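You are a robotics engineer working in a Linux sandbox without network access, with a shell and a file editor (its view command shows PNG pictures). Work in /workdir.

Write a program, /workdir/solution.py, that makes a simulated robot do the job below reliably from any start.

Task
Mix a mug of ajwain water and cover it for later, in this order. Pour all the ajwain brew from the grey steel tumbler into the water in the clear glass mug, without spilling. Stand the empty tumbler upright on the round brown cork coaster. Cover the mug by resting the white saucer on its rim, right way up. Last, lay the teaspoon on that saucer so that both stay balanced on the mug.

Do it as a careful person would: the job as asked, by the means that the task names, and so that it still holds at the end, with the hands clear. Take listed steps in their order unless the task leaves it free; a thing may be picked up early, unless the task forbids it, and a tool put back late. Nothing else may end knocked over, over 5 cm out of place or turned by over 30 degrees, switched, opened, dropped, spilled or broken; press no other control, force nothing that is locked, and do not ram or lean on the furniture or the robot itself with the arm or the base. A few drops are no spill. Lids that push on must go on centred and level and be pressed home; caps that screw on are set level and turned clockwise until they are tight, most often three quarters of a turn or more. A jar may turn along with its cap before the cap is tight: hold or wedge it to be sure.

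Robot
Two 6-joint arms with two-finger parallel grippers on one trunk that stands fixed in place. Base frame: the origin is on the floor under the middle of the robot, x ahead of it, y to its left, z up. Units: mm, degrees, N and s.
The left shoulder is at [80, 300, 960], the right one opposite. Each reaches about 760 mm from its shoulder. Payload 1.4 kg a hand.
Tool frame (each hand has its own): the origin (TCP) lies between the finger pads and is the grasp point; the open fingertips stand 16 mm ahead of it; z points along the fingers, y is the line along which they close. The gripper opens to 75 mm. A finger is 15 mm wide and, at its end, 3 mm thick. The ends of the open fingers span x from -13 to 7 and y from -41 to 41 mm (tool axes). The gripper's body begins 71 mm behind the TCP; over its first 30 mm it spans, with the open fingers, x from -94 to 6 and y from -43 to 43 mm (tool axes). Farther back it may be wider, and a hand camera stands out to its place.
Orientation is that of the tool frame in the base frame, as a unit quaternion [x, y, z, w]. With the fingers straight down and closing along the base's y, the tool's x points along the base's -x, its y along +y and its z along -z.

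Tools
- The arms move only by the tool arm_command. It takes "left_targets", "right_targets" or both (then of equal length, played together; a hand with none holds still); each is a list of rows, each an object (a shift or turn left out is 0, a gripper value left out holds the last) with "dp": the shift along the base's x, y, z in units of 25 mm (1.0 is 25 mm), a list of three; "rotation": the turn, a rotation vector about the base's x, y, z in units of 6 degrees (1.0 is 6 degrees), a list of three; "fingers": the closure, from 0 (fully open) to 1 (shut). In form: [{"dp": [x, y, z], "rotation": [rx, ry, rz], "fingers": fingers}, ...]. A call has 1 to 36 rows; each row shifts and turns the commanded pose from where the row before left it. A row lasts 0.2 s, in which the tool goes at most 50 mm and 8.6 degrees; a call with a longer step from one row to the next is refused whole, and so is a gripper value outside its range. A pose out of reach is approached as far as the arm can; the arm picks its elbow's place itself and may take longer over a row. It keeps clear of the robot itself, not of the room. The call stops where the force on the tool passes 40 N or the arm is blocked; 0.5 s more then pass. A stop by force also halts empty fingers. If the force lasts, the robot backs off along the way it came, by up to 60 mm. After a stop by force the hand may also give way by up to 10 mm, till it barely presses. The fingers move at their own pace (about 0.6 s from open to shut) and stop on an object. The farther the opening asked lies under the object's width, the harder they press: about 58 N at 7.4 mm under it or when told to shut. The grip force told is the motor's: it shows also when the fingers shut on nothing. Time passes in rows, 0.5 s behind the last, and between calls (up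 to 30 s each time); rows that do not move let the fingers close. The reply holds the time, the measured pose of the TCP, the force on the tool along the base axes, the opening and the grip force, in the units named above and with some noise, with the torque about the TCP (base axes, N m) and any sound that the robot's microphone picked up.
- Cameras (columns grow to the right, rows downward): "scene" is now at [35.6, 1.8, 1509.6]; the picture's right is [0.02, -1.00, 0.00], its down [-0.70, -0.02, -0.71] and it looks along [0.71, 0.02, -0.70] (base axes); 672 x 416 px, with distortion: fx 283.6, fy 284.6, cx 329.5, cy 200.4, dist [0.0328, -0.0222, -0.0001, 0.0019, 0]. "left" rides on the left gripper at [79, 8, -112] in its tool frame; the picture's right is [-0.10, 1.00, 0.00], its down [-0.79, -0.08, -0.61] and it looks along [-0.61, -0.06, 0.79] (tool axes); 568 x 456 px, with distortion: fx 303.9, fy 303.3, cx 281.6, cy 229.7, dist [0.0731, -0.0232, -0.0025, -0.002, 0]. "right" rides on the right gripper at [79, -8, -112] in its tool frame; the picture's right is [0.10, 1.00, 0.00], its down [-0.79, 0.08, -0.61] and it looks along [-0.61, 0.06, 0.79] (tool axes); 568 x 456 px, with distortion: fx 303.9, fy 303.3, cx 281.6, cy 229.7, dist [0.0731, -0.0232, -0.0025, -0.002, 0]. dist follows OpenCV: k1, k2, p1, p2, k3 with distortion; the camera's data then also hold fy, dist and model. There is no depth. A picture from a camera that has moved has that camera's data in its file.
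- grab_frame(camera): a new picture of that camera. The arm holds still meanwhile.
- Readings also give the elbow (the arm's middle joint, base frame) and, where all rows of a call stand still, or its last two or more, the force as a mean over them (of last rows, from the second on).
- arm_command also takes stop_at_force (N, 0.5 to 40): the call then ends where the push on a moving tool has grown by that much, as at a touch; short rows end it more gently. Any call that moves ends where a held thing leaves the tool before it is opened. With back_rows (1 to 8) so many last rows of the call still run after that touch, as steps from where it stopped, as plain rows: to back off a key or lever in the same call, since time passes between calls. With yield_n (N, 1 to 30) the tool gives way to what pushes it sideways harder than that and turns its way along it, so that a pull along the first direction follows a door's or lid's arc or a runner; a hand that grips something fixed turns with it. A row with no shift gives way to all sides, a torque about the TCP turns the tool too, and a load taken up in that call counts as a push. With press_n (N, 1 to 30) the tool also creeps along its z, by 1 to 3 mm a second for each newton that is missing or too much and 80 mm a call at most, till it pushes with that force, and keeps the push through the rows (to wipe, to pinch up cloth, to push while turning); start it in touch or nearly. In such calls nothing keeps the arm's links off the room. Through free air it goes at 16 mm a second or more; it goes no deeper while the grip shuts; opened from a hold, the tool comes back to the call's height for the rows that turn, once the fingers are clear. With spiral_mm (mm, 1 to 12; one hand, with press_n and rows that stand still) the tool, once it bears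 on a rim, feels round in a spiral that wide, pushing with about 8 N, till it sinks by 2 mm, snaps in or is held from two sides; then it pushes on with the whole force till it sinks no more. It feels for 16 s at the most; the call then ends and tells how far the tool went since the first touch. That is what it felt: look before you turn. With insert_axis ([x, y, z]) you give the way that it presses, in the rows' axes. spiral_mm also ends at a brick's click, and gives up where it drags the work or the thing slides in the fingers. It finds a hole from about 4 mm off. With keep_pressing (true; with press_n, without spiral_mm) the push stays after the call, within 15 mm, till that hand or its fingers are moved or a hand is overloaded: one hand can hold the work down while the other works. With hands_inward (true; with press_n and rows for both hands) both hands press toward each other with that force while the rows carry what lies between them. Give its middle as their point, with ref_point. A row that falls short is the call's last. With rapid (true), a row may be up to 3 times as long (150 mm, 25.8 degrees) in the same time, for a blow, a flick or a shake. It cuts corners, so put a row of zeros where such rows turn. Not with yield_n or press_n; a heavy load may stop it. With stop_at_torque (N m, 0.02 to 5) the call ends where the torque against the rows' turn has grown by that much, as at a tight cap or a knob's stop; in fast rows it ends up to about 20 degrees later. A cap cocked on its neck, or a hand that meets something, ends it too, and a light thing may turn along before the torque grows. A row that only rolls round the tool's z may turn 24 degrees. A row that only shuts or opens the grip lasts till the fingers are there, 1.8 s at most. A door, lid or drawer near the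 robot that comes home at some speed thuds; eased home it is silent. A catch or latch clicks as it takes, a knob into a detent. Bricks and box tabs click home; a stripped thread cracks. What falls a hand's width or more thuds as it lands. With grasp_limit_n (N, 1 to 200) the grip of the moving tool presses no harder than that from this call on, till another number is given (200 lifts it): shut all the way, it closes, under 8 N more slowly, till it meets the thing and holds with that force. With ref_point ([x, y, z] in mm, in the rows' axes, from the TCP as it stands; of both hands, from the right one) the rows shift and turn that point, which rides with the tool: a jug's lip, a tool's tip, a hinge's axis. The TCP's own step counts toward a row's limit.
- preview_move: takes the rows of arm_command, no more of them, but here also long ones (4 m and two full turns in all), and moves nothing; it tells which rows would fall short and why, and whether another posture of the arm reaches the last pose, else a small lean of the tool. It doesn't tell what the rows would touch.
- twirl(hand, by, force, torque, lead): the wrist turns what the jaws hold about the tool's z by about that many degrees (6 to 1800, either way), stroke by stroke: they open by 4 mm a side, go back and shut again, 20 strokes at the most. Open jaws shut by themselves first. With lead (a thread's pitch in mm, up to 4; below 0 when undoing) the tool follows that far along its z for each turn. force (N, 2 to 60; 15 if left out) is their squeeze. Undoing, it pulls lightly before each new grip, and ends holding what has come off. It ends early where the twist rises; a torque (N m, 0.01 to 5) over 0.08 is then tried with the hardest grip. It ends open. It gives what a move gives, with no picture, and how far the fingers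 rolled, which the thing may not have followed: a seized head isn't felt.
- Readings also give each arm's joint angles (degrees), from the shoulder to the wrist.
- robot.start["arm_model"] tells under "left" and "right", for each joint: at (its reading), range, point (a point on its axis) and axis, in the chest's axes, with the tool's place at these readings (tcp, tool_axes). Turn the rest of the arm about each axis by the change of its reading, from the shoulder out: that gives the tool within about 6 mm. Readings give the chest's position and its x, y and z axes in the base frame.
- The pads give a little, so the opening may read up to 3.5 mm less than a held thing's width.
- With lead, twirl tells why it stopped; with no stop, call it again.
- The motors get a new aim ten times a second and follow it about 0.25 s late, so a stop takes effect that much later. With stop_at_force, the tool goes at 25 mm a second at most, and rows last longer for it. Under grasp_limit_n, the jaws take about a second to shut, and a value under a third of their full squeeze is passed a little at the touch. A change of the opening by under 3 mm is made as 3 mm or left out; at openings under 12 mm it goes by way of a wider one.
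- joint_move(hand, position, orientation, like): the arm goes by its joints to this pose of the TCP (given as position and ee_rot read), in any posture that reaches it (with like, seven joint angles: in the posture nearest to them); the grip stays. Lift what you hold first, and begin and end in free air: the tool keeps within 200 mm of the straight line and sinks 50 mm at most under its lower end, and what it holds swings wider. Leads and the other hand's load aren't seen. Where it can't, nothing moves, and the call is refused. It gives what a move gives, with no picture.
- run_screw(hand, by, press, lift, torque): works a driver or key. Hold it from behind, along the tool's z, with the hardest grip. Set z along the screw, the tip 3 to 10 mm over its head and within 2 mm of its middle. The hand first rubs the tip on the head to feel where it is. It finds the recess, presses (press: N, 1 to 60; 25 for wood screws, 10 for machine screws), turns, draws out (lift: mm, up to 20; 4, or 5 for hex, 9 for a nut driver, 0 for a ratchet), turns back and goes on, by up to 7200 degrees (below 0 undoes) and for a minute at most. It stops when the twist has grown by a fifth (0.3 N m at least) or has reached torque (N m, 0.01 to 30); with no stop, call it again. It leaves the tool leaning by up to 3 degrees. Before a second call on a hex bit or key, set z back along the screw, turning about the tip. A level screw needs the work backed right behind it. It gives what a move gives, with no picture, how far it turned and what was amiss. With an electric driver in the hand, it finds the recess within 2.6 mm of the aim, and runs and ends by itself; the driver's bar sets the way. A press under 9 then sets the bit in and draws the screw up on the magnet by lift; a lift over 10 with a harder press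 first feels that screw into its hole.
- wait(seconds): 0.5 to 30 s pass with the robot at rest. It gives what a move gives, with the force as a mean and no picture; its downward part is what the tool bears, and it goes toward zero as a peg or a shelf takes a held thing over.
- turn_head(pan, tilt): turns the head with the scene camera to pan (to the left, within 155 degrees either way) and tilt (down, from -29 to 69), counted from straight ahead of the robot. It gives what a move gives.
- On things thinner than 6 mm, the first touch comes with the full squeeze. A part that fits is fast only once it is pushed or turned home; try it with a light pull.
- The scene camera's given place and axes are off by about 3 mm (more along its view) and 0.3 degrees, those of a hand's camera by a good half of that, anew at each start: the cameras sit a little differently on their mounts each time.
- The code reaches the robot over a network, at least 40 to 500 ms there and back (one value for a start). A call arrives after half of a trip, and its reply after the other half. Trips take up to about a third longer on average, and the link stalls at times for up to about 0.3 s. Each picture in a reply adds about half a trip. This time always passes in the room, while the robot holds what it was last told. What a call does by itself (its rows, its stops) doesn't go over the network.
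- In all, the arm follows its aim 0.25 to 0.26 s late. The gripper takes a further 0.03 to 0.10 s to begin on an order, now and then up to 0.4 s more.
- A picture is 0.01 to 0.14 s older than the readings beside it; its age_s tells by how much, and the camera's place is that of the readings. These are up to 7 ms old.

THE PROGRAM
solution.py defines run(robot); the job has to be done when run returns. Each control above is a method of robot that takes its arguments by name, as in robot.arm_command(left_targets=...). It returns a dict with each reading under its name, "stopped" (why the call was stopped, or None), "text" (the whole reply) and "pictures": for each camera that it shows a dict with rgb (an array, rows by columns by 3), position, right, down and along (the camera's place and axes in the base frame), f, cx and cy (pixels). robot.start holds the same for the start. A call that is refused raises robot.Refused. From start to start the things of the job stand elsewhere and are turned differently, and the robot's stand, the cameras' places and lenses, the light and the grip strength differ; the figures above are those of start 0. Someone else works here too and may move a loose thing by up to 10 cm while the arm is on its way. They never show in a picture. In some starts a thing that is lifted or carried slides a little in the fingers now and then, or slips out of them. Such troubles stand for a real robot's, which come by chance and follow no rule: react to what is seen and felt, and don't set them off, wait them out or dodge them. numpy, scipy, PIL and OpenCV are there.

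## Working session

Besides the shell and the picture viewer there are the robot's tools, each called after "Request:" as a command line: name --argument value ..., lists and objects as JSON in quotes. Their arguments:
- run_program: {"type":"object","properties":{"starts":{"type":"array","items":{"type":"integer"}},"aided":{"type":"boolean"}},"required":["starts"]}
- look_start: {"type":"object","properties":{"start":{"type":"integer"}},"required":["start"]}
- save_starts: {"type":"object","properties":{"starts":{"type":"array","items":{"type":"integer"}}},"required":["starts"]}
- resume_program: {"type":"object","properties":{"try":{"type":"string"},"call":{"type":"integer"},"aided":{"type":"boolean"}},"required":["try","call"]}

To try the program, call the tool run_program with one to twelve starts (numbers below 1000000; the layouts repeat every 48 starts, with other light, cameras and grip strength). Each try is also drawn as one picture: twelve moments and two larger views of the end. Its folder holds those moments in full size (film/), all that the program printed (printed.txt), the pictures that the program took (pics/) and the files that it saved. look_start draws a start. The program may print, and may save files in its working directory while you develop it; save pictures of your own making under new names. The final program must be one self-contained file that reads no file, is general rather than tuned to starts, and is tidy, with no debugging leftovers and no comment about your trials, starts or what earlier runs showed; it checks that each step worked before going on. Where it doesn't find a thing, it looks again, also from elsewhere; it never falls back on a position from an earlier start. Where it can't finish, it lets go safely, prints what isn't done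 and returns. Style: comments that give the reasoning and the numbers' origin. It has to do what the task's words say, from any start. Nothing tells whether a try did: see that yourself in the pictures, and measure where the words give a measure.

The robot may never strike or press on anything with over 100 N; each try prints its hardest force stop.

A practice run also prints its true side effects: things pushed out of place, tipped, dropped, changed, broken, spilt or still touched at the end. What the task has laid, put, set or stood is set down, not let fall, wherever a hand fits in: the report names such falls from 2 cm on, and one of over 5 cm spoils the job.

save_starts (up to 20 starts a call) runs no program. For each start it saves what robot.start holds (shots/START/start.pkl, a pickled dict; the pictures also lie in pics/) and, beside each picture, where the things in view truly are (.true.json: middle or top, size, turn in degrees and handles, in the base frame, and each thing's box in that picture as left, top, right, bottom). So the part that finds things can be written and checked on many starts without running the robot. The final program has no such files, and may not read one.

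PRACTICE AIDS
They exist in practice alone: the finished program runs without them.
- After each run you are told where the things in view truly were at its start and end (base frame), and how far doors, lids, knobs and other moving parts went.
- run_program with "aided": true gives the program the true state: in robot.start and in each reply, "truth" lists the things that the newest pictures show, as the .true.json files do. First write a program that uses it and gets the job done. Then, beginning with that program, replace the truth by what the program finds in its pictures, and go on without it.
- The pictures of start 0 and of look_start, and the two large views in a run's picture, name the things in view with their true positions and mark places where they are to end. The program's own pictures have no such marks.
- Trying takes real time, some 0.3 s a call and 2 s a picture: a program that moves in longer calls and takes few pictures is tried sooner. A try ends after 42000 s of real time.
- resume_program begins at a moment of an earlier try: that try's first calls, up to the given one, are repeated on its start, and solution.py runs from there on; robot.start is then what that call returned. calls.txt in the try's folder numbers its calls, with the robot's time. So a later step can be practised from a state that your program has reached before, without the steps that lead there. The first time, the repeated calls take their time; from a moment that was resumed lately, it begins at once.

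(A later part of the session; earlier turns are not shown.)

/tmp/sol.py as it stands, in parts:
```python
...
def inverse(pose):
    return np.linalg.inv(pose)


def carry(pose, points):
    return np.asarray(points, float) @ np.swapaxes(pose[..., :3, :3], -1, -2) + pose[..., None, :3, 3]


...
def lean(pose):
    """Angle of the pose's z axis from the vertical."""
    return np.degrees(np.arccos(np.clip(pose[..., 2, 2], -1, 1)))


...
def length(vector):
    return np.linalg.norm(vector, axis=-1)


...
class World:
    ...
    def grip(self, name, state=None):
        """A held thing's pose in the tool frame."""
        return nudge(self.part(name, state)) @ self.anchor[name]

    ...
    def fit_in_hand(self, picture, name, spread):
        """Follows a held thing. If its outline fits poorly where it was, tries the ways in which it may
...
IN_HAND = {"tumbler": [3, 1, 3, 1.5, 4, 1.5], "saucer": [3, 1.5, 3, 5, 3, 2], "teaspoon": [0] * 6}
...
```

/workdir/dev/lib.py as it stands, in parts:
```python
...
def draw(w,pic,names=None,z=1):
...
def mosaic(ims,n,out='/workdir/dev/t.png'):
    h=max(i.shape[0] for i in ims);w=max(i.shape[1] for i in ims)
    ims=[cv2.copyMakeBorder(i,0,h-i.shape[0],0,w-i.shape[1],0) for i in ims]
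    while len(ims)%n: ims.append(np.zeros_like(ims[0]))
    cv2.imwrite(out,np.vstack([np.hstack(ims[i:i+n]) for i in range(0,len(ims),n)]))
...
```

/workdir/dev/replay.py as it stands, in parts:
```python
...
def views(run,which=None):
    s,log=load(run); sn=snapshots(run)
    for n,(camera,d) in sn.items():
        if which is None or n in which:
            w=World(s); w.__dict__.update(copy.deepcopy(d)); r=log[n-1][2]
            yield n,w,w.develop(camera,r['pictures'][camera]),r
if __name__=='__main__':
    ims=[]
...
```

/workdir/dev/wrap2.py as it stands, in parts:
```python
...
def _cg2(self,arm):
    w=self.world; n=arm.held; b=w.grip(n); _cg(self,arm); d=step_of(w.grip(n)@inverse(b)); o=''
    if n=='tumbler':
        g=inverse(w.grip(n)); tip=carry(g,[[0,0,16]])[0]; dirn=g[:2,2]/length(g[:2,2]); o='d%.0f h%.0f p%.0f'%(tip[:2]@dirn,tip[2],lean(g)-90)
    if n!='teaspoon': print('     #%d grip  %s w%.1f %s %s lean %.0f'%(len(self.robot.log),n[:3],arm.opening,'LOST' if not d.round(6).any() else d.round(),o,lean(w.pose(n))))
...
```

```bash
cd /workdir; f() { sed -n "$2" runs/019_start$1/dev.txt | grep -v " settle" | cut -c1-175; }; echo == 24; f 24 '13,62p'; echo == 22; f 22 '13,56p'
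```

```text
== 24
fetch tumbler 10.476908198545424 104.785014236951 True
PICK tumbler left 0
     #33 scene sau+ coa+ tum+ mug+ tea+
     #34 left  coa+ tum+0.74
     #36 scene sau+ coa+ mug+ tea+  find-tum?
     #37 left  coa+ tum+
 117 #40 line    l err [ 0.2 -1.3  1.  -0.1 -0.  -0.3] w 75.0 | est [637.2 316.  956.5] 0 | true [642 321 957] tilt 0 yaw 57.0
 120 #43 jaws0   l  w 66.8 | est [637.2 316.  956.5] 0 | true [642 320 957] tilt 1 yaw 59.0
 122 #45 line    l err [ 1.1  0.2  0.3  0.2  0.  -0.1] w 66.8 | est [637.9 315.3 986.2] 0 | true [643 321 987] tilt 1 yaw 58.0
     #46 grip  tum w66.8 [-0.  1. -2.  0. -1. -0.] d9 h31 p29 lean 1
fetch tumbler inf 0 False
fetch tumbler 11.226161740577602 103.72608239780568 True
     #49 grip  tum w66.8 [-1. -1. -2. -1.  1.  2.] d11 h29 p28 lean 2
SET tumbler [ 500. -120.  910.] lean 0 pitch 28
 142 #51 line    l err [-0.7 -0.5 -1.7  0.5  0.2 -0.2] w 66.8 | est [ 499.3 -120.6  962.8] 0 | true [ 508 -121  961] tilt 2 yaw 12.0
 144 #54 line    l err [ 2.1 -1.1  4.8 -0.9 -0.6  0. ] w 66.8 | est [ 502.  -121.   959.3] 1 | true [ 511 -121  957] tilt 2 yaw 12.0
 147 #57 jaws75  l  w 75.0 | est [ 502.5 -121.7  956.5] 0 | true [ 511 -124  957] tilt 0 yaw 12.0
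 151 #59 line    l err [-0.1  0.8 -2.7 -0.   0.2  0.1] w 75.0 | est [ 502.5 -121.7  956.5] 0 | true [ 511 -124  957] tilt 0 yaw 12.0
fetch tumbler 154.17153958235153 104.17153958235153 False
PICK tumbler right 1
     #64 scene coa+ tum- find-tum? mug+ tea+ MOVED tumbler [-131. -445.    0.]
     #65 right sau+ coa+ tum- find-tum? mug+ tea+
     #67 left  sau+ tum+
     #70 scene sau+ coa+ tum- find-tum? mug+ tea+
     #71 right sau+ coa+ tum+0.68
 195 #73 line    r err [ 0.7  0.1  0.   0.1 -0.2  0.2] w 75.0 | est [ 502.8 -127.2  956.2] 0 | true [ 511 -124  957] tilt 0 yaw 12.0
 197 #76 jaws0   r  w 62.7 | est [ 502.8 -127.2  956.2] 0 | true [ 515 -123  959] tilt 5 yaw 14.0
 200 #78 line    r err [ 0.2 -0.2  1.2 -0.2  0.1  0. ] w 62.7 | est [ 503.5 -127.2  985.8] 0 | true [ 515 -123  989] tilt 5 yaw 14.0
     #79 grip  tum w62.7 [-4. -1. -4. -0.  1.  1.] d7 h37 p24 lean 2
fetch tumbler 79.90248905162842 0 False
fetch tumbler 79.90248905162842 105.47965057181055 False
     #81 grip  tum w61.4 [-2. -2. -2.  1.  5. -1.] d9 h36 p19 lean 5
fetch tumbler 46.300072580876964 0 False
     #83 grip  tum w61.4 [-1.  0.  2. -0.  2.  1.] d8 h36 p17 lean 2
     #84 scene sau+ coa+  find-mug?
     #85 right coa+ tum+ mug+ d[ 9.7  0.6  1.1 -0.4  1.9  0.6]
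water -0.10 -0.21
     #88 grip  tum w61.4 [-1.  0.  1.  1. -7. -2.] d6 h34 p24 lean 43
     #90 grip  tum w61.4 [ 1.  0. -3. -0. -0.  1.] d9 h34 p24 lean 61
     #92 grip  tum w61.2 [-2.  1.  3.  0.  5. -2.] d6 h34 p19 lean 81
     #95 grip  tum w61.2 [ 0. -0. -0.  0.  0. -0.] d6 h34 p19 lean 106
     #101 grip  tum w59.9 [-1.  1. -1.  1. -1. -3.] d7 h33 p20 lean 3
water -0.09 -0.52
fetch tumbler inf 0 False
fetch tumbler 36.60334128197623 254.51855668722618 True
     #104 grip  tum w59.9 [-8. -1.  1. -1. 10.  4.] d6 h28 p10 lean 17
fetch tumbler inf 0 False
== 22
     #34 right coa+ tum+ mug+
     #37 scene sau+ coa+ tum+0.69 mug+ tea+
     #38 scene sau+ coa+ tum+0.71 mug+ tea+
fetch tumbler 104.22457337390391 102.3902915816078 False
PICK tumbler right 1
     #42 scene coa+  find-tum?
     #43 right coa+ tum+ mug+
     #45 scene sau+ coa+ tum- find-tum? mug+
     #46 right coa+ tum+
 127 #49 line    r err [ 1.2  1.3  3.4  0.2 -0.4  0.4] w 74.9 | est [472.6  80.2 956.7] 0 | true [471  80 957] tilt 0 yaw -144.0
 131 #54 jaws0   r  w 65.5 | est [472.6  80.2 956.7] 0 | true [470  83 958] tilt 3 yaw -150.0
 133 #56 line    r err [ 1.5  0.3  0.8  0.3 -0.3 -0. ] w 65.5 | est [473.3  80.2 985.7] 0 | true [471  84 988] tilt 2 yaw -150.0
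     #57 grip  tum w65.5 [-3.  1. -1. -1. -0.  1.] d5 h39 p25 lean 1
fetch tumbler 78.2865745402185 0 False
fetch tumbler 78.2865745402185 103.15746830757311 False
     #59 grip  tum w65.5 [-1. -1.  6.  1. -1. -0.] d-1 h41 p26 lean 1
     #60 scene coa+  find-mug?
     #61 right coa+ tum+ mug+ d[-0.5 -1.3 -4.3  1.2 -0.8 -0.3]
water 0.03 -0.03
     #64 grip  tum w65.5 [ 0.  0. -1. -1.  2.  1.] d1 h41 p24 lean 46
     #66 grip  tum w62.9 [-1. -1. -0.  1.  5. -2.] d1 h41 p18 lean 57
     #69 grip  tum w62.9 [-1.  0. -0.  0.  0. -1.] d1 h40 p18 lean 82
     #71 grip  tum w62.7 [ -2.  -1.   4.   1. -11.   0.] d-5 h37 p29 lean 108
     #77 grip  tum w62.4 [ 1.  0. -3. -0. 13.  0.] d-0 h41 p16 lean 13
water 0.03 -0.07
trouble: the brew has not been seen to go into the mug
fetch tumbler 15.397367167299489 0 False
     #80 grip  tum w62.4 [-1. -1. -1.  0.  2.  1.] d1 h40 p14 lean 2
     #81 scene sau+ coa+  find-mug?
     #82 right coa+ tum+ mug- find-mug? d[-0.6 -0.5 -0.9  0.2  1.7  0.6]
     #84 left  tum+ mug+
water 0.07 -0.14
     #88 grip  tum w62.4 [-0.  1. -0. -0. -2. -1.] d1 h40 p16 lean 44
     #90 grip  tum w62.4 [ 0.  0.  0. -0.  0. -0.] d0 h40 p16 lean 60
     #92 grip  tum w62.4 [-1. -0.  0.  0.  1. -0.] d0 h40 p15 lean 83
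     #94 grip  tum w61.6 [-2. -0.  1.  0.  2.  0.] d-1 h39 p14 lean 107
     #100 grip  tum w60.8 [-1. -0.  2.  0.  2.  0.] d-2 h39 p11 lean 2
water 0.07 -0.15
fetch tumbler 23.462909887571787 0 False
     #103 grip  tum w60.8 [  2.  -2.   2.   1. -11.   2.] d-4 h38 p22 lean 2
fetch tumbler 0.5920295444146995 0 False
     #105 grip  tum w60.8 [ 8.  2. -5. -1.  4.  1.] d3 h45 p19 lean 4
     #106 scene sau+ mug+0.67  find-coa?
```

```bash
cd /workdir/dev; cat > c17.py <<'EOF'
from replay import *
def show(w):
    g=inverse(w.grip('tumbler')); tip=carry(g,[[0,0,16]])[0]; dirn=g[:2,2]/length(g[:2,2]); return 'd%.0f h%.0f p%.0f'%(tip[:2]@dirn,tip[2],lean(g)-90)
if __name__=='__main__':
  ims=[]
  for a in sys.argv[2:]:
    run,ns=a.split(':')
    for n,w,pic,r in views(run,eval('['+ns+']')):
        b=show(w); w.fit_in_hand(pic,'tumbler',IN_HAND['tumbler']); pic.free=np.maximum(pic.free,0); im=draw(w,pic,['tumbler'],2)[::-1,::-1]
        x=340 if pic.camera=='right' else 300; im=im[170:760,x:x+520].copy(); im=cv2.resize(im,None,fx=.62,fy=.62,interpolation=cv2.INTER_AREA); cv2.putText(im,'%d %s'%(n,show(w)),(5,18),0,.55,(0,255,255),1); ims.append(im)
  mosaic(ims,int(sys.argv[1]))
EOF
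python c17.py 4 019_start22:57,59,66,69,71,77,100,103
```

```text
(no output)
```

View /workdir/dev/t.png

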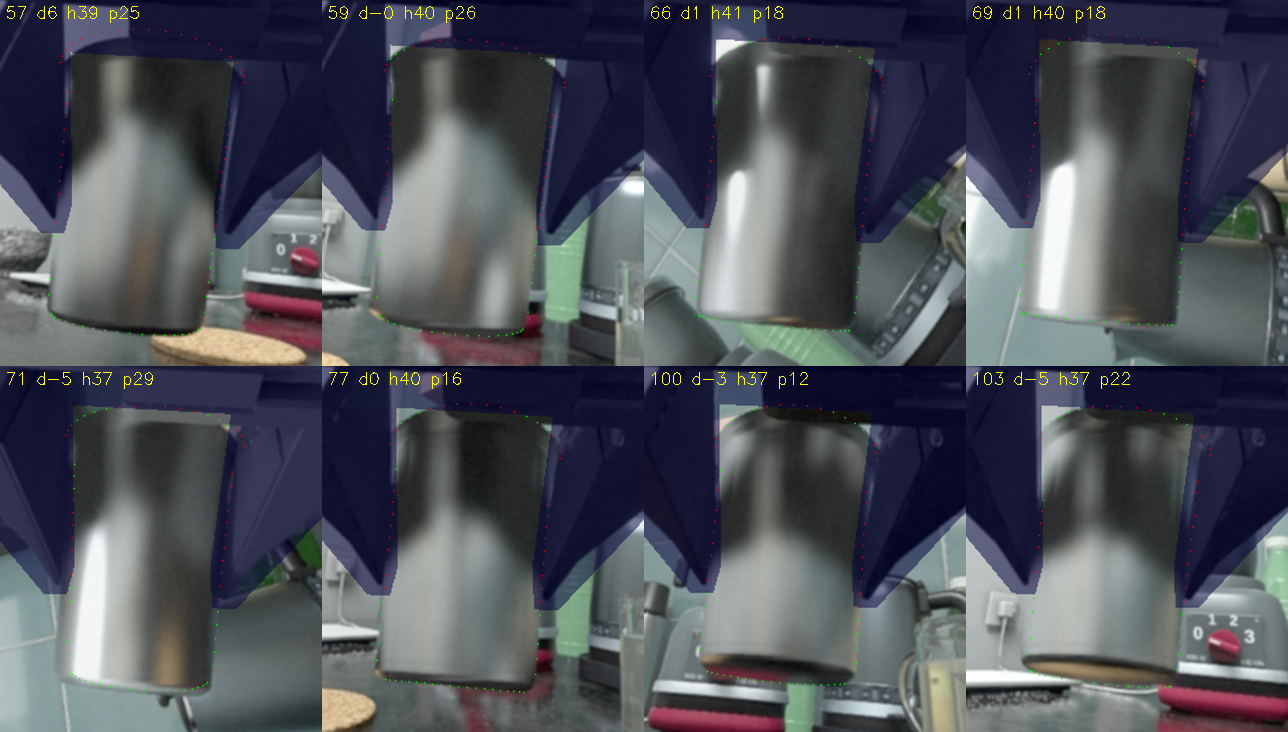

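```bash
cd /workdir; wc -l src/*.py; cat src/p1.py
```

```text
  233 src/p1.py
  422 src/p2.py
  216 src/p3.py
  510 src/p4.py
 1381 total
import contextlib
import copy
import itertools

import cv2
import numpy as np
from scipy.spatial import KDTree
from scipy.spatial.transform import Rotation

# Units: mm, degrees, N. Poses are 4x4 matrices; most helpers take whole stacks of them.
COUNTER = 910.0                        # height of the worktop
SIDES = {"left": 1, "right": -1}       # sign of each shoulder's y
OPEN = 75.0                            # the gripper's full opening


class Trouble(Exception):
    """A step cannot be carried out, or did not work."""


# ---------------------------------------------------------------- geometry

def shift(x=0.0, y=0.0, z=0.0):
    x, y, z = np.broadcast_arrays(x, y, z)
    pose = np.broadcast_to(np.eye(4), x.shape + (4, 4)).copy()
    pose[..., :3, 3] = np.stack([x, y, z], -1)
    return pose


def turn(axis, degrees):
    i, j = {"x": (1, 2), "y": (2, 0), "z": (0, 1)}[axis]
    angle = np.radians(degrees)
    pose = shift(0 * angle)
    pose[..., i, i] = pose[..., j, j] = np.cos(angle)
    pose[..., j, i], pose[..., i, j] = np.sin(angle), -np.sin(angle)
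    return pose


def nudge(step):
    """The pose that is a shift (first three numbers) and a rotation vector (last three)."""
    step = np.asarray(step, float)
    pose = shift(step[..., 0], step[..., 1], step[..., 2])
    pose[..., :3, :3] = Rotation.from_rotvec(step[..., 3:6], degrees=True).as_matrix()
    return pose


def step_of(pose):
    """The inverse of nudge."""
    return np.concatenate([place(pose), Rotation.from_matrix(pose[..., :3, :3]).as_rotvec(degrees=True)], -1)


def inverse(pose):
    return np.linalg.inv(pose)


def carry(pose, points):
    return np.asarray(points, float) @ np.swapaxes(pose[..., :3, :3], -1, -2) + pose[..., None, :3, 3]


def place(pose):
    return pose[..., :3, 3]


def lean(pose):
    """Angle of the pose's z axis from the vertical."""
    return np.degrees(np.arccos(np.clip(pose[..., 2, 2], -1, 1)))


def bearing(vector):
    return np.degrees(np.arctan2(vector[..., 1], vector[..., 0]))


def wrap(degrees):
    return (degrees + 180) % 360 - 180


def length(vector):
    return np.linalg.norm(vector, axis=-1)


def grid(*axes):
    """Every combination of the given values, as one flat array for each axis."""
    return [a.ravel().astype(float) for a in np.meshgrid(*axes, indexing="ij")]


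def arc(radius, height, start=-180, end=180, count=48):
    angle = np.radians(start + (end - start) * (np.arange(count) + 0.5) / count)
    return np.column_stack([radius * np.cos(angle), radius * np.sin(angle), np.full(count, float(height))])


def aim(heading, pitch, roll=0.0):
    """Tool orientation: fingers along the heading, pitched below the horizontal. At roll 0 they
    close sideways and the hand camera hangs underneath."""
    return turn("z", heading) @ turn("y", pitch) @ turn("x", roll) @ turn("y", 90.0)


def read_pose(reply, hand):
    pose = shift(*reply[hand + "_position"])
    pose[:3, :3] = Rotation.from_quat(reply[hand + "_ee_rot"]).as_matrix()
    return pose


class Picture:
    """One frame with its lens. The pose is the one given with it, errors included."""

    def __init__(self, camera, data):
        self.camera = camera
        self.rgb = cv2.GaussianBlur(np.asarray(data["rgb"], np.float32), (0, 0), 0.7)
        self.pose = shift(*data["position"])
        axes = np.column_stack([data["right"], data["down"], data["along"]])
        self.pose[:3, :3] = Rotation.from_matrix(axes).as_matrix()
        self.focal = np.array([data["f"], data["fy"]], float)
        self.centre = np.array([data["cx"], data["cy"]], float)
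        self.dist = np.array(data["dist"], float)
        self.size = np.array(self.rgb.shape[1::-1])
        self.log = log = np.log(self.rgb + 10)       # logarithms: the same contrast in any light
        edginess = cv2.GaussianBlur(np.hypot(*np.gradient(log, axis=(0, 1))).max(2), (0, 0), 0.8)
        self.channels = np.dstack([log.mean(2), log[..., 0] - log[..., 2], edginess])

    def contrast(self, kind, inner, outer):
        """The step across a thing's edge between pairs of pixels; a clear one is about 1 or more."""
        if kind.endswith("side"):                    # may be lighter or darker than what is behind it
            return 1.5 * length(sample(self.log, inner) - sample(self.log, outer))
        if kind in ("saucer", "coaster"):            # white, and orange
            return (sample(self.rgb, inner) - sample(self.rgb, outer)) @ (
                [0.0033] * 3 if kind == "saucer" else [0.02, 0, -0.02])
        return (sample(self.log, inner) - sample(self.log, outer)).mean(-1) * (2 if kind == "tumbler" else 3)

    def pixels(self, points):
        """Where points, given in the camera's own frame, show. Those behind it land far outside."""
        depth = np.maximum(points[..., 2], 1.0)
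        x, y = points[..., 0] / depth, points[..., 1] / depth
        k1, k2, p1, p2, k3 = self.dist
        r2 = np.minimum(x * x + y * y, 2.5)          # the lens polynomial only holds in the picture
        gain = 1 + r2 * (k1 + r2 * (k2 + r2 * k3))
        bent = [x * gain + 2 * p1 * x * y + p2 * (r2 + 2 * x * x), y * gain + 2 * p2 * x * y + p1 * (r2 + 2 * y * y)]
        return np.stack(bent, -1) * self.focal + self.centre

    def inside(self, pixels, border=3):
        return ((pixels > border) & (pixels < self.size - 1 - border)).all(-1)


def sample(image, pixels):
    """The image's values at any array of pixel places, interpolated."""
    flat = pixels.reshape(-1, 2).astype(np.float32)
    rows = np.pad(flat, ((0, 1024 - len(flat) % 1024), (0, 0))).reshape(-1, 1024, 2)   # remap wants a 2-D map
    values = cv2.remap(image, rows, None, cv2.INTER_LINEAR, borderMode=cv2.BORDER_REPLICATE)
    return values.reshape((-1,) + image.shape[2:])[:len(flat)].reshape(pixels.shape[:-1] + image.shape[2:])


# ---------------------------------------------------------------- kinematics

class Chain:
    """One arm in closed form. A posture is six angles: the heading of the arm's plane, the pitch of
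    the upper arm, the bends of the elbow and of the wrist in that plane, the wrist's yaw and roll."""

    def __init__(self, model, chest):
        real = [0, 1, 3, 4, 5, 6]                    # the list of seven holds one dummy joint
        points = np.array(model["point"])[real] + chest
        axes = np.array(model["axis"])[real]
        tool = shift(*(np.array(model["tcp"]) + chest))
        tool[:3, :3] = Rotation.from_matrix(np.array(model["tool_axes"]).T).as_matrix()
        wrist = points[5] + axes[5] * ((points[4] - points[5]) @ axes[5])    # where the last two axes cross
        self.base = np.r_[points[0, :2], points[1, 2]]
        self.links = [length(a - b) for a, b in itertools.pairwise([self.base, *points[1:4], wrist])]
        self.flange = shift(*-carry(inverse(tool), [wrist])[0])
        posture = self.solve(tool)[0]
        frames = self.frames(posture)
        sense = np.sign([axis @ frame[:3, k] for axis, frame, k in zip(axes, frames, (2, 1, 1, 1, 2, 0))])
        ends = posture[:, None] + sense[:, None] * (np.array(model["range"])[real] - np.array(model["at"])[real, None])
        self.low, self.high = ends.min(1), ends.max(1)
        self.low[2] = 16.0     # a straighter elbow is all but singular, and would add only 5 mm of reach

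    def frames(self, posture):
        """The frames after each of the six joints, and the tool's."""
        angle = np.moveaxis(posture, -1, 0)
        frames = [shift(*self.base) @ turn("z", angle[0])]
        for link, axis, value in zip(self.links + [0.0], "yyyzx", angle[1:]):
            frames.append(frames[-1] @ shift(link) @ turn(axis, value))
        return frames + [frames[-1] @ turn("y", 90.0) @ self.flange]

    def solve(self, tool, least_bend=0.0):
        """The elbow-up posture nearest to a tool pose, and how far the arm is too short for it."""
        wrist = tool @ inverse(self.flange)
        offset = place(wrist) - self.base
        heading = bearing(offset)
        m = turn("z", -heading) @ wrist @ turn("y", -90.0)
        pitch = np.arctan2(-m[..., 2, 0], m[..., 0, 0])
        yaw = np.arcsin(np.clip(m[..., 1, 0], -1, 1))
        roll = np.arctan2(-m[..., 1, 2], m[..., 1, 1])
        shoulder, upper, fore, last = self.links
        out = length(offset[..., :2]) - shoulder - last * np.cos(pitch)
        up = offset[..., 2] + last * np.sin(pitch)
        span = np.hypot(out, up)
        straightest = np.cos(np.radians(least_bend))
        elbow = np.arccos(np.clip((span ** 2 - upper ** 2 - fore ** 2) / (2 * upper * fore), -1, straightest))
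        short = np.maximum(span - np.sqrt(upper ** 2 + fore ** 2 + 2 * upper * fore * straightest), 0)
        lift = -np.arctan2(up, out) - np.arctan2(fore * np.sin(elbow), upper + fore * np.cos(elbow))
        angles = np.degrees(np.stack([lift, elbow, pitch - lift - elbow, yaw, roll], -1))
        return np.concatenate([heading[..., None], wrap(angles)], -1), short

    def slack(self, posture):
        """Degrees left to the nearest joint limit."""
        return np.minimum(posture - self.low, self.high - posture).min(-1)

    def bend(self, posture, error, load):
        """What the joints truly stand beyond their readings: a zero error each (error[:6]), and sag
        under the weight's torque (error[6:10], degrees per N m, for the joints that carry it)."""
        frames = self.frames(posture)
        joints = [place(f) for f in frames]
        hand = place(frames[6] @ shift(-44, 0, -100))
        # Rough weights of upper arm, forearm, wrist and hand; the sag rates were fitted with these.
        weights = [((joints[1] + joints[2]) / 2, 14), ((joints[2] + joints[3]) / 2, 10), (joints[4], 8),
                   (hand, 7), (joints[6], load)]
        bend = error[..., :6] + 0 * posture
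        for joint, axis in ((1, 1), (2, 1), (3, 1), (4, 2)):
            lever = sum(newtons * (point - joints[joint]) for point, newtons in weights[joint - 1:]) / 1000
            about = frames[joint][..., :3, axis]
            torque = lever[..., 0] * about[..., 1] - lever[..., 1] * about[..., 0]
            bend[..., joint] += error[..., 5 + joint] * torque
        return bend

    def footing(self, error):
        """How the arm's mount is shifted (error[10:13]) and tipped (error[13:15])."""
        return shift(*self.base) @ nudge(error[..., 10:16] * [1, 1, 1, 1, 1, 0]) @ shift(*-self.base)

    def true_pose(self, posture, error, load):
        return self.footing(error) @ self.frames(posture + self.bend(posture, error, load))[-1]

    def true_posture(self, tool, error, load):
        """The readings at which the tool truly has this pose, and their slack (below 0: no such)."""
        posture, short = self.solve(inverse(self.footing(error)) @ tool, self.low[2])
        posture = posture - self.bend(posture, error, load)
        return posture, np.where(short > 0, -short, self.slack(posture))
```

```bash
cd /workdir; cat src/p2.py
```

```text
# ---------------------------------------------------------------- what things look like

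# Each thing's frame stands on its foot; the teaspoon's x runs from handle to bowl. For keeping clear
# and for what hides what, a thing is a few upright drums: (place along x, radius, bottom, top).
DRUMS = {
    "saucer": [(0, 75, 13, 20), (0, 50, 0, 13)],
    "coaster": [(0, 50, 0, 6)],
    "tumbler": [(0, 38, 40, 93), (0, 30, 0, 40)],
    "mug": [(0, 39, 0, 90)],
    "teaspoon": [(x, 12, 0, 14) for x in range(-66, 20, 17)] + [(42, 17, 0, 15), (58, 17, 0, 15)],
}
HEIGHT = {name: drums[0][3] for name, drums in DRUMS.items()}
DISH = [30, 75, 76], [5, 19, -50]                     # radii and heights of the saucer's upper side
SEATS = {"coaster": (45, 6), "mug": (35, 89), "saucer": (75, 10)}     # radius and level of what each can bear
GREY, WARMTH, EDGINESS = range(3)                     # the channels of a Picture


def hull(name):
    """Points that enclose a thing."""
    return np.vstack([arc(radius, z, count=16) + [x, 0, 0] for x, radius, bottom, top in DRUMS[name]
                      for z in np.linspace(bottom, top, 2 + top // 40)])


def walls(radius, low, high, count, x=0.0):
    return np.array([[x, side * radius, z] for side in (1, -1) for z in np.linspace(low, high, count)])


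def spoon_bowl(half_length, half_width):
    return arc(1, 8, count=12) * [half_length, half_width, 1] + [50, 0, 0]


def spoon_handle(beside):
    """Both edges of the handle, which narrows and arches up toward the bowl, or lines beside them."""
    x = np.linspace(-68, 18, 12)
    y, z = np.interp(x, [-68, 5], [4.4, 2]) + beside, np.interp(x, [-68, -45, 5], [3, 5, 13])
    return np.vstack([np.column_stack([x, side * y, z]) for side in (1, -1)])


# What tells each thing from the dark worktop: (weight, channel, full contrast, points, points, ...).
# The first points must outshine the others, one by one. For round things x points away from the eye.
PROBES = {
    "saucer": [(0.6, GREY, 1.0, arc(69, 18, count=20), arc(82, 19, count=20)),
               (0.4, GREY, 1.0, arc(30, 6, count=10), arc(88, 19, count=10))],
    "coaster": [(0.5, WARMTH, 0.35, arc(44, 6, count=20), arc(57, 4, count=20)),
                (0.3, GREY, 0.8, arc(44, 6, count=20), arc(57, 4, count=20)),
                (0.2, WARMTH, 0.35, arc(20, 6, count=8), arc(62, 4, count=8))],
    # The steel wall mirrors the worktop, but the flared lip shines: broad beyond, as a thin line in front.
    "tumbler": [(0.3, GREY, 0.7, arc(35.5, 91, -90, 90, 12), arc(25, 91, -90, 90, 12)),
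                (0.2, GREY, 0.5, arc(35.5, 91, -90, 90, 12), arc(46, 91, -90, 90, 12)),
                (0.5, GREY, 0.5, *[arc(radius, 93, 90, 270, 12) for radius in (36, 27, 45)])],
    # Glass and water are a shade lighter than the worktop, most of all at the thick foot.
    "mug": [(0.4, GREY, 0.5, arc(34, 4, 100, 260, 12), arc(45, 0, 100, 260, 12)),
            (0.3, GREY, 0.4, walls(35, 12, 75, 5), walls(45, 12, 75, 5)),
            (0.2, GREY, 0.4, arc(18, 25, count=10), arc(70, 25, count=10)),
            (0.1, GREY, 0.15, arc(37, 90, -80, 80, 10), arc(47, 90, -80, 80, 10))],
    # The bowl always mirrors something bright; the handle may be light or dark, but has edges.
    "teaspoon": [(0.4, GREY, 0.7, spoon_bowl(11, 7), spoon_bowl(34, 24), spoon_bowl(-34, -24)),
                 (0.15, EDGINESS, 0.08, spoon_bowl(20, 13), spoon_bowl(36, 28), spoon_bowl(-36, -28)),
                 (0.45, EDGINESS, 0.05, spoon_handle(0), spoon_handle(11), spoon_handle(11) * [1, -1, 1])],
    "handle": [(1.0, EDGINESS, 0.05, spoon_handle(0), spoon_handle(11), spoon_handle(11) * [1, -1, 1])],
    "bright spot": [(1.0, GREY, 0.8, arc(7, 8, count=12), arc(30, 5, count=12), arc(-30, 5, count=12))],
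}
# The least score of a thing in plain view. Other things in a kitchen stay below it or fail the outline.
LEAST_SCORE = {"saucer": 0.7, "coaster": 0.5, "tumbler": 0.45, "mug": 0.62, "teaspoon": 0.62}


def looks(name, eye):
    """How a thing's edges show from a place in its frame: from low down, they do not stand against the worktop."""
    low = name != "saucer" and eye[2] - HEIGHT[name] < 0.25 * length(eye[:2])
    return name + " side" * int(low)


def outline(kind, eye):
    """The edges of a round thing that show from a place in its frame: points, outward, along."""
    def ring(radius, height, start=-180, end=180, count=72):
        return (arc(radius, height, start, end, count), arc(1, 0, start, end, count),
                arc(1, 0, start + 90, end + 90, count))

    def sides(low_radius, high_radius):
        """Where the sight lines graze the wall."""
        radius = np.tile(np.linspace(low_radius, high_radius, 16), 2)
        grazed = np.arcsin(radius / max(length(eye[:2]), 45))
        points = walls(1, 6, 82, 16)
        points[:, 0], points[:, 1] = -radius * np.sin(grazed), points[:, 1] * radius * np.cos(grazed)
        return points, walls(1, 0, 0, 16), walls(0, 1, 1, 16)

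    def rim(radius, height, near):
        """The near or the far part of a ring."""
        return ring(radius, height, 100, 260, 20) if near else ring(radius, height, -80, 80, 20)

    if kind == "saucer":
        edges = [ring(74.9, 18.8)]
    elif kind == "coaster":
        edges = [ring(49.7, 5.7, -90, 90, 36), ring(49.7, 1.0, 90, 270, 36)]
    elif kind == "coaster side":
        edges = [ring(49.7, 5.7)]
    elif kind == "tumbler":
        edges = [ring(38.0, 93.0)]
    elif kind == "tumbler side":
        edges = [rim(26.5, 0.2, eye[2] > 0), rim(37.5, 93.3, eye[2] < 93), sides(28.2, 33.1)]
    else:
        edges = [ring(38.0, 1.5, 105, 255, 30), rim(38.8, 89.5, eye[2] < 90), sides(38.5, 38.5)]
    return [carry(turn("z", bearing(-eye)), np.vstack(part)) for part in zip(*edges)]


def blocks(opening, side):
    """The hand as six-sided blocks in the tool frame, each given by its corners."""
    def block(*faces):
        return [[x, y, z] for xs, ys, z in faces for x in xs for y in ys]

    parts = [block(((-94, 6), (-50, 50), -65), ((-94, 6), (-50, 50), -101)),                     # body
             block(((-80, -8), (-36, 36), -101), ((-80, -8), (-36, 36), -200)),                  # wrist
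             block(*[((0, x), (8 * side - 13, 8 * side + 13), z) for x, z in ((92, -106), (108, -134))])]   # camera
    for sign in (1, -1):                             # a finger is a wedge that flares at its root
        tip, waist, root = [((x, 7), sign * (opening / 2 + np.array([0, thick])), z)
                            for x, thick, z in ((-6, 3, 16), (-50, 19, -48), (-94, 25, -70))]
        parts += [block(tip, waist), block(waist, root)]
    return np.array(parts, float)


# ---------------------------------------------------------------- where everything is

class World:
    """One Kalman filter over all that is unknown: the errors of both arms and of the scene camera,
    and the pose of each thing. Every picture refines them together, by the outlines that it shows."""

    ARM_MEAN = [0] * 6 + [0.04, 0.15, 0.15, 0.8] + [0, 0, 0, 0, -0.5] + [0] * 6
    # Joint zeros, sag rates, mount shift and tilt (see Chain), then the hand camera's seat.
    ARM_SPREAD = [1, 1.2, 1.8, 3, 2, 3, 0.02, 0.07, 0.15, 0.25, 14, 7, 7, 0.6, 0.6] + [1.7] * 3 + [0.18] * 3
    SCENE_SPREAD = [3, 3, 5, 0.3, 0.3, 0.3]
    PLAY = [0.5] * 3 + [0.12] * 3                    # what the arm model leaves unexplained in one picture

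    def __init__(self, start):
        names = ["scene", "play", *DRUMS]
        self.slots = {"left": np.arange(21), "right": np.arange(21, 42), "blur": np.array([42])}
        self.slots.update({name: 43 + 6 * k + np.arange(6) for k, name in enumerate(names)})
        size = 43 + 6 * len(names)
        self.state, self.cov = np.zeros(size), np.zeros((size, size))
        self.reset("scene", self.SCENE_SPREAD)
        self.chain, self.posture, self.joints, self.opening, self.load, self.seat = {}, {}, {}, {}, {}, {}
        for hand in SIDES:
            self.reset(hand, self.ARM_SPREAD, self.ARM_MEAN)
            self.chain[hand] = Chain(start["arm_model"][hand], np.array(start["chest position"]))
            self.seat[hand] = inverse(read_pose(start, hand)) @ Picture(hand, start["pictures"][hand]).pose
            self.load[hand] = 0.0
        self.anchor, self.holder = {}, {}            # a known thing's pose, in the room or in its holder
        self.read(start)

    def read(self, reply):
        for hand in SIDES:
            if hand + "_position" in reply:
                self.posture[hand] = self.chain[hand].solve(read_pose(reply, hand))[0]
                self.joints[hand], self.opening[hand] = reply[hand + "_joint angles"], reply[hand + "_grip_width"]

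    def reset(self, key, spread, mean=0.0):
        slots = self.slots[key]
        self.state[slots] = mean
        self.cov[slots] = self.cov[:, slots] = 0
        self.cov[slots, slots] = np.square(spread)

    def put(self, name, pose, spread, holder=None):
        """Takes a thing to be at this pose in the room; from now on it rides with its holder. The
        spread is along and about the holder's axes, or else its own."""
        self.anchor[name] = inverse(self.tool(holder)) @ pose if holder else pose
        self.holder[name] = holder
        self.reset(name, spread)

    def part(self, key, state=None):
        return (self.state if state is None else state)[..., self.slots[key]]

    def tool(self, hand, state=None):
        return self.chain[hand].true_pose(self.posture[hand], self.part(hand, state), self.load[hand])

    def grip(self, name, state=None):
        """A held thing's pose in the tool frame."""
        return nudge(self.part(name, state)) @ self.anchor[name]

    def pose(self, name, state=None):
        if self.holder[name]:
            return self.tool(self.holder[name], state) @ self.grip(name, state)
        return self.anchor[name] @ nudge(self.part(name, state))

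    def release(self, name):
        """Takes a thing that has left the hand to rest on whatever is right under it."""
        pose = self.pose(name)
        levels = [place(self.pose(base))[2] + height for base, (radius, height) in SEATS.items()
                  if base != name and length((place(self.pose(base)) - place(pose))[:2]) < radius]
        self.load[self.holder[name]] = 0.0
        self.stand(name, shift(*place(pose)[:2], max([COUNTER, *levels])) @ turn("z", bearing(pose[:3, 0])))

    def stand(self, name, pose):
        """Takes a thing to rest at about this pose. Only up on the mug can it be out of level."""
        self.put(name, pose, [5, 5, 1, 3, 3, 0] if place(pose)[2] > COUNTER + 20 else [5, 5, 0.3, 0.1, 0.1, 0])

    def eye(self, picture, state=None):
        if picture.camera == "scene":
            return picture.pose @ nudge(self.part("scene", state))
        seat = self.seat[picture.camera] @ nudge(self.part(picture.camera, state)[..., 15:])
        return self.tool(picture.camera, state) @ seat @ nudge(self.part("play", state))

    def body(self, hand, posture, opening):
        """Corners of the blocks of a hand and its arm, for one posture or a stack of them."""
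        chain, error = self.chain[hand], self.part(hand)
        frames = chain.frames(posture + chain.bend(posture, error, self.load[hand]))
        links = [[[x, y, z] for x in (0, span) for y in (-33, 33) for z in (-33, 33)] for span in chain.links[1:]]
        parts = [(frames[6], block) for block in blocks(opening, SIDES[hand])] + list(zip(frames[1:4], links))
        return np.stack([carry(chain.footing(error) @ frame, block) for frame, block in parts], -3)

    def gap(self, name, points, drums=None):
        """How far points are from a thing."""
        local = carry(inverse(self.pose(name)), points)
        gaps = []
        for x, radius, bottom, top in drums or DRUMS[name]:
            out = np.hypot(local[..., 0] - x, local[..., 1]) - radius
            up = np.maximum(local[..., 2] - top, bottom - local[..., 2])
            gaps.append(np.hypot(np.maximum(out, 0), np.maximum(up, 0)) + np.minimum(np.maximum(out, up), 0))
        return np.min(gaps, 0)

    # ------------------------------------------------------------ pictures

    def develop(self, camera, data):
        """A picture, with the part of it marked that the arms leave free."""
        picture = Picture(camera, data)
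        self.reset("play", self.PLAY)
        picture.free = np.ones(picture.rgb.shape[:2], np.uint8)
        to_camera = inverse(self.eye(picture))
        for hand in SIDES:
            for corners in carry(to_camera, self.body(hand, self.posture[hand], self.opening[hand])):
                if corners[:, 2].min() > 5:
                    cv2.fillConvexPoly(picture.free, cv2.convexHull(picture.pixels(corners).astype(np.int32)), 0)
        picture.free = cv2.erode(picture.free, np.ones((13, 13))).astype(np.float32)
        return picture

    def visible(self, picture, name, points):
        """Which points in the room show in the picture, unhidden by arms and other things."""
        eye = self.eye(picture)
        pixels = picture.pixels(carry(inverse(eye), points))
        shows = picture.inside(pixels, 6) & (sample(picture.free, pixels) > 0.5)
        sight = place(eye) - points
        reach = np.minimum(np.arange(8, 300, 8)[:, None], length(sight)) / length(sight)
        for other in self.anchor:
            if other not in (name, "teaspoon"):      # that is too thin to hide anything
                shows &= self.gap(other, points + reach[..., None] * sight).min(0) > 0
        return shows

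    def project(self, picture, name, kind, state):
        """A thing's outline in the picture: pixels, outward normals, and how the pixels move with the state."""
        states = state + 0.01 * np.vstack([np.zeros(len(state)), np.eye(len(state))])
        seen = inverse(self.eye(picture, states)) @ self.pose(name, states)
        points, outward, along = outline(kind, place(inverse(seen[0])))
        pixels = picture.pixels(carry(seen, points))
        out, tangent = (picture.pixels(carry(seen[0], points + 0.1 * way)) - pixels[0] for way in (outward, along))
        normals = tangent[:, ::-1] * [1, -1] / (length(tangent)[:, None] + 1e-9)
        normals *= np.sign((normals * out).sum(1))[:, None]
        pixels += self.part("blur", states)[..., None] * normals
        return points, pixels[0], normals, (pixels[1:] - pixels[0]) / 0.01

    def fit(self, picture, name):
        """Fits a thing's outline to the picture, and keeps what that tells if it fits well. Gives the share
        of the outline that fits; 0 if the thing is not where it should be, None if too little of it shows."""
        least = 0.3 if self.holder[name] else 0.4
        self.reset("blur", 0.35)                     # glare widens a bright thing by a part of a pixel
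        kind = looks(name, place(inverse(self.pose(name)) @ self.eye(picture)))
        points, pixels, normals, slopes = self.project(picture, name, kind, self.state)
        shows = self.visible(picture, name, carry(self.pose(name), points))
        if shows.mean() < least:
            return None

        # First the outline is tried all over the three ways in which it is most in doubt.
        rows = (slopes * normals).sum(-1).T[shows]
        variances, modes = (part[..., -3:] for part in np.linalg.eigh(rows @ self.cov @ rows.T))
        ways = (self.cov @ rows.T @ modes / np.sqrt(variances)).T
        swings = np.sqrt(2 * variances / len(rows))  # pixels that the outline moves for one spread
        width = np.clip(0.3 * length(swings), 1.5, 5)
        counts = np.minimum(np.round(4.5 * swings / width), 14)
        trials = np.column_stack(grid(*[np.arange(-count, count + 1) * 3.5 / (count + 0.3) for count in counts]))
        spots = pixels[shows] + np.tensordot(trials @ ways, slopes[:, shows], 1)
        steps = picture.contrast(kind, spots - width * normals[shows], spots + width * normals[shows])
        state = self.state + trials[np.argmax(np.clip(steps, -0.3, 1).mean(1) - 0.004 * length(trials) ** 2)] @ ways

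        # Then each point is drawn to the strongest edge across it, within a shrinking range.
        for reach in np.maximum(2.5 * width * 0.65 ** np.arange(6), 2.0):
            points, pixels, normals, slopes = self.project(picture, name, kind, state)
            shows = self.visible(picture, name, carry(self.eye(picture) @ inverse(self.eye(picture, state))
                                                      @ self.pose(name, state), points))
            offsets = np.arange(-reach, reach + 0.1, 0.25)
            spots = pixels[:, None] + normals[:, None] * offsets[:, None]
            steps = picture.contrast(kind, spots - normals[:, None], spots + normals[:, None])
            best = steps.argmax(1)
            miss = offsets[best]
            found = shows & (steps.max(1) > 0.2) & (best > 0) & (best < len(offsets) - 1)
            weights = found / (1 + (2 * miss / reach) ** 4)
            rows = (slopes * normals).sum(-1).T
            pull = self.cov @ rows.T * weights
            damping = np.eye(len(state)) + pull @ rows
            miss_before = miss + rows @ (state - self.state)
            state = self.state + np.linalg.solve(damping, pull @ miss_before)
        if shows.mean() < least:
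            return None
        moved = rows @ (state - self.state)
        surprise = (weights * moved) @ (miss_before - moved)     # the correction in spreads, squared
        share = (found & (np.abs(miss) < 1.3)).sum() / shows.sum()
        if share < 0.65 or surprise > 40:
            return 0
        self.state, self.cov = state, np.linalg.solve(damping, self.cov)
        return share

    def fit_in_hand(self, picture, name, spread):
        """Follows a held thing. If its outline fits poorly where it was, tries the ways in which it may
        have slid and swivelled between the pads."""
        hand, last = self.holder[name], self.grip(name)
        self.put(name, self.pose(name), spread, hand)
        before = copy.deepcopy(self)
        to_beat = self.check(picture, name)
        if to_beat is None or to_beat > 0.75:
            return
        to_beat += 0.1
        x, z, swivel = grid([0, 10, -10, 20], [0, 10], [0, 12, -12, 24, 36])
        for seat in shift(x, 0, z + 12) @ turn("y", swivel) @ shift(0, 0, -12) @ last:     # about the fingertips
            trial = copy.deepcopy(before)
            trial.put(name, self.tool(hand) @ seat, spread, hand)
            share = trial.fit(picture, name) or 0
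            if share > to_beat:
                self.state, self.cov, self.anchor, to_beat = trial.state, trial.cov, trial.anchor, share + 0.02

    def match(self, picture, name, poses, probes, enough=1.0):
        """How well a thing would explain the picture at each of many poses, from -1 to 1. A full score
        needs this share of the probes to be in view."""
        seen = (inverse(self.eye(picture)) @ poses).astype(np.float32)
        usable = picture.free.copy()
        for other in set(self.anchor) - {name, "teaspoon"}:      # what shows another thing says nothing of this
            if place(self.pose(other))[2] + HEIGHT[other] > place(poses)[0, 2] + 10:   # unless this lies over it
                corners = carry(inverse(self.eye(picture)) @ self.pose(other), hull(other))
                if corners[:, 2].min() > 5:
                    cv2.fillConvexPoly(usable, cv2.convexHull(picture.pixels(corners).astype(np.int32)), 0)
        image = np.dstack([picture.channels, usable])
        score = share = 0
        for weight, channel, full, inner, *outers in probes:
            pixels = picture.pixels(np.stack([carry(seen, points) for points in (inner, *outers)]))
            values = sample(image, pixels)
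            usable = (values[..., 3] * picture.inside(pixels)).min(0)
            contrast = (values[0, ..., channel] - values[1:, ..., channel]) / full
            score += weight * (np.clip(contrast.min(0), -1, 1) * usable).mean(-1)
            share += weight * usable.mean(-1)
        return score / np.maximum(share, enough)

    def spoon_near(self, picture, pose):
        """The best pose of the teaspoon near a given one, and its score."""
        for size in (1.0, 0.3):
            x, y, yaw = grid(*[np.linspace(-10, 10, 9) * size] * 3)
            poses = pose @ shift(x, y) @ turn("z", yaw)
            scores = self.match(picture, "teaspoon", poses, PROBES["teaspoon"], enough=0.65)
            good = np.maximum(scores - scores.max() + 0.04, 0)       # the peak is flat: take its middle
            pose = pose @ shift(*np.average([x, y], 1, good)) @ turn("z", np.average(yaw, 0, good))
        return pose, scores.max()

    def check(self, picture, name):
        """Like fit, for any thing."""
        if name != "teaspoon":
            return self.fit(picture, name)
        points = carry(self.pose(name), np.vstack([spoon_handle(4), spoon_bowl(28, 20)]))
        sight = place(self.eye(picture)) - place(self.pose(name))
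        if (points[:, 2].mean() > COUNTER + 20 or self.holder[name] or sight[2] < 0.42 * length(sight)
                or self.visible(picture, name, points).mean() < 0.8):
            return None                              # it only stands out on the worktop, and seen from above
        # The bowl alone scores well, so the handle has to prove itself against every other way round it.
        x, y, yaw = grid([0, -4, 4], [0, -4, 4], np.arange(0, 360, 3))
        poses = self.spoon_near(picture, self.pose(name))[0] @ shift(50 + x, y) @ turn("z", yaw) @ shift(-50)
        handles = self.match(picture, name, poses, PROBES["handle"], enough=0.6)
        pose, score = self.spoon_near(picture, poses[handles.argmax()])
        if min(score, handles.max()) < 0.58:
            return 0
        self.stand(name, pose)
        return score

    def find(self, picture, name, anywhere=False):
        """Searches for a thing about where it last was, or on all the worktop within reach."""
        x, y = grid(np.arange(260, 900, 4), np.arange(-600, 600, 4))
        near = np.hypot(x - 60, np.abs(y) - 300) < (680 if name == "teaspoon" else 830)
        if name in self.anchor and not anywhere:     # others move it by 10 cm; the teaspoon's bowl is 5 cm off
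            last = place(self.pose(name))
            near = length(np.column_stack([x, y]) - last[:2]) < 170
            if (name != "teaspoon" and last[2] > COUNTER + 3
                    and self.find_among(picture, name, shift(x[near], y[near], last[2]))):
                return True
        return self.find_among(picture, name, shift(x[near], y[near], COUNTER))

    def find_among(self, picture, name, spots):
        """Scores a thing at these places, and takes the best one at which its outline fits as well."""
        poses = spots @ turn("z", bearing(place(spots) - place(self.eye(picture))))
        if name == "teaspoon":                       # try it every way round about the likeliest bowls
            bowls = np.argsort(-self.match(picture, name, poses, PROBES["bright spot"]))[:300]
            poses = (poses[bowls, None] @ turn("z", np.arange(0.0, 360, 4)) @ shift(-50)).reshape(-1, 4, 4)
        scores = self.match(picture, name, poses, PROBES[name])
        before = copy.deepcopy((self.state, self.cov, self.anchor, self.holder))
        while scores.max() > LEAST_SCORE[name]:
            best = poses[scores.argmax()]
            self.stand(name, best)
            if self.check(picture, name):
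                return True
            scores[length(place(poses) - place(best)) < 40] = 0
        self.state, self.cov, self.anchor, self.holder = before
        return False

    def colours(self, picture, name, points):
        """The logarithms of red, green and blue at those points of a thing that are in view."""
        points = carry(self.pose(name), points)
        pixels = picture.pixels(carry(inverse(self.eye(picture)), points))
        return sample(picture.log, pixels)[self.visible(picture, name, points)]

    def water_colour(self, picture):
        """The hue of the water in the mug, as two colour differences; not numbers if it is hidden."""
        colours = self.colours(picture, "mug", np.vstack([arc(22, z, count=12) for z in (25, 35, 45)]))
        return np.median(np.diff(colours), 0) if len(colours) > 8 else np.full(2, np.nan)

    def dark_share(self, picture):
        """The share of the saucer's dish that something darker than its white covers."""
        dish = np.vstack([arc(radius, np.interp(radius, *DISH), count=2 * radius) for radius in range(3, 64, 3)])
        grey = self.colours(picture, "saucer", dish).mean(1)
        return (grey < np.median(grey) - 0.12).sum() / len(dish) if len(grey) else 0.0
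```

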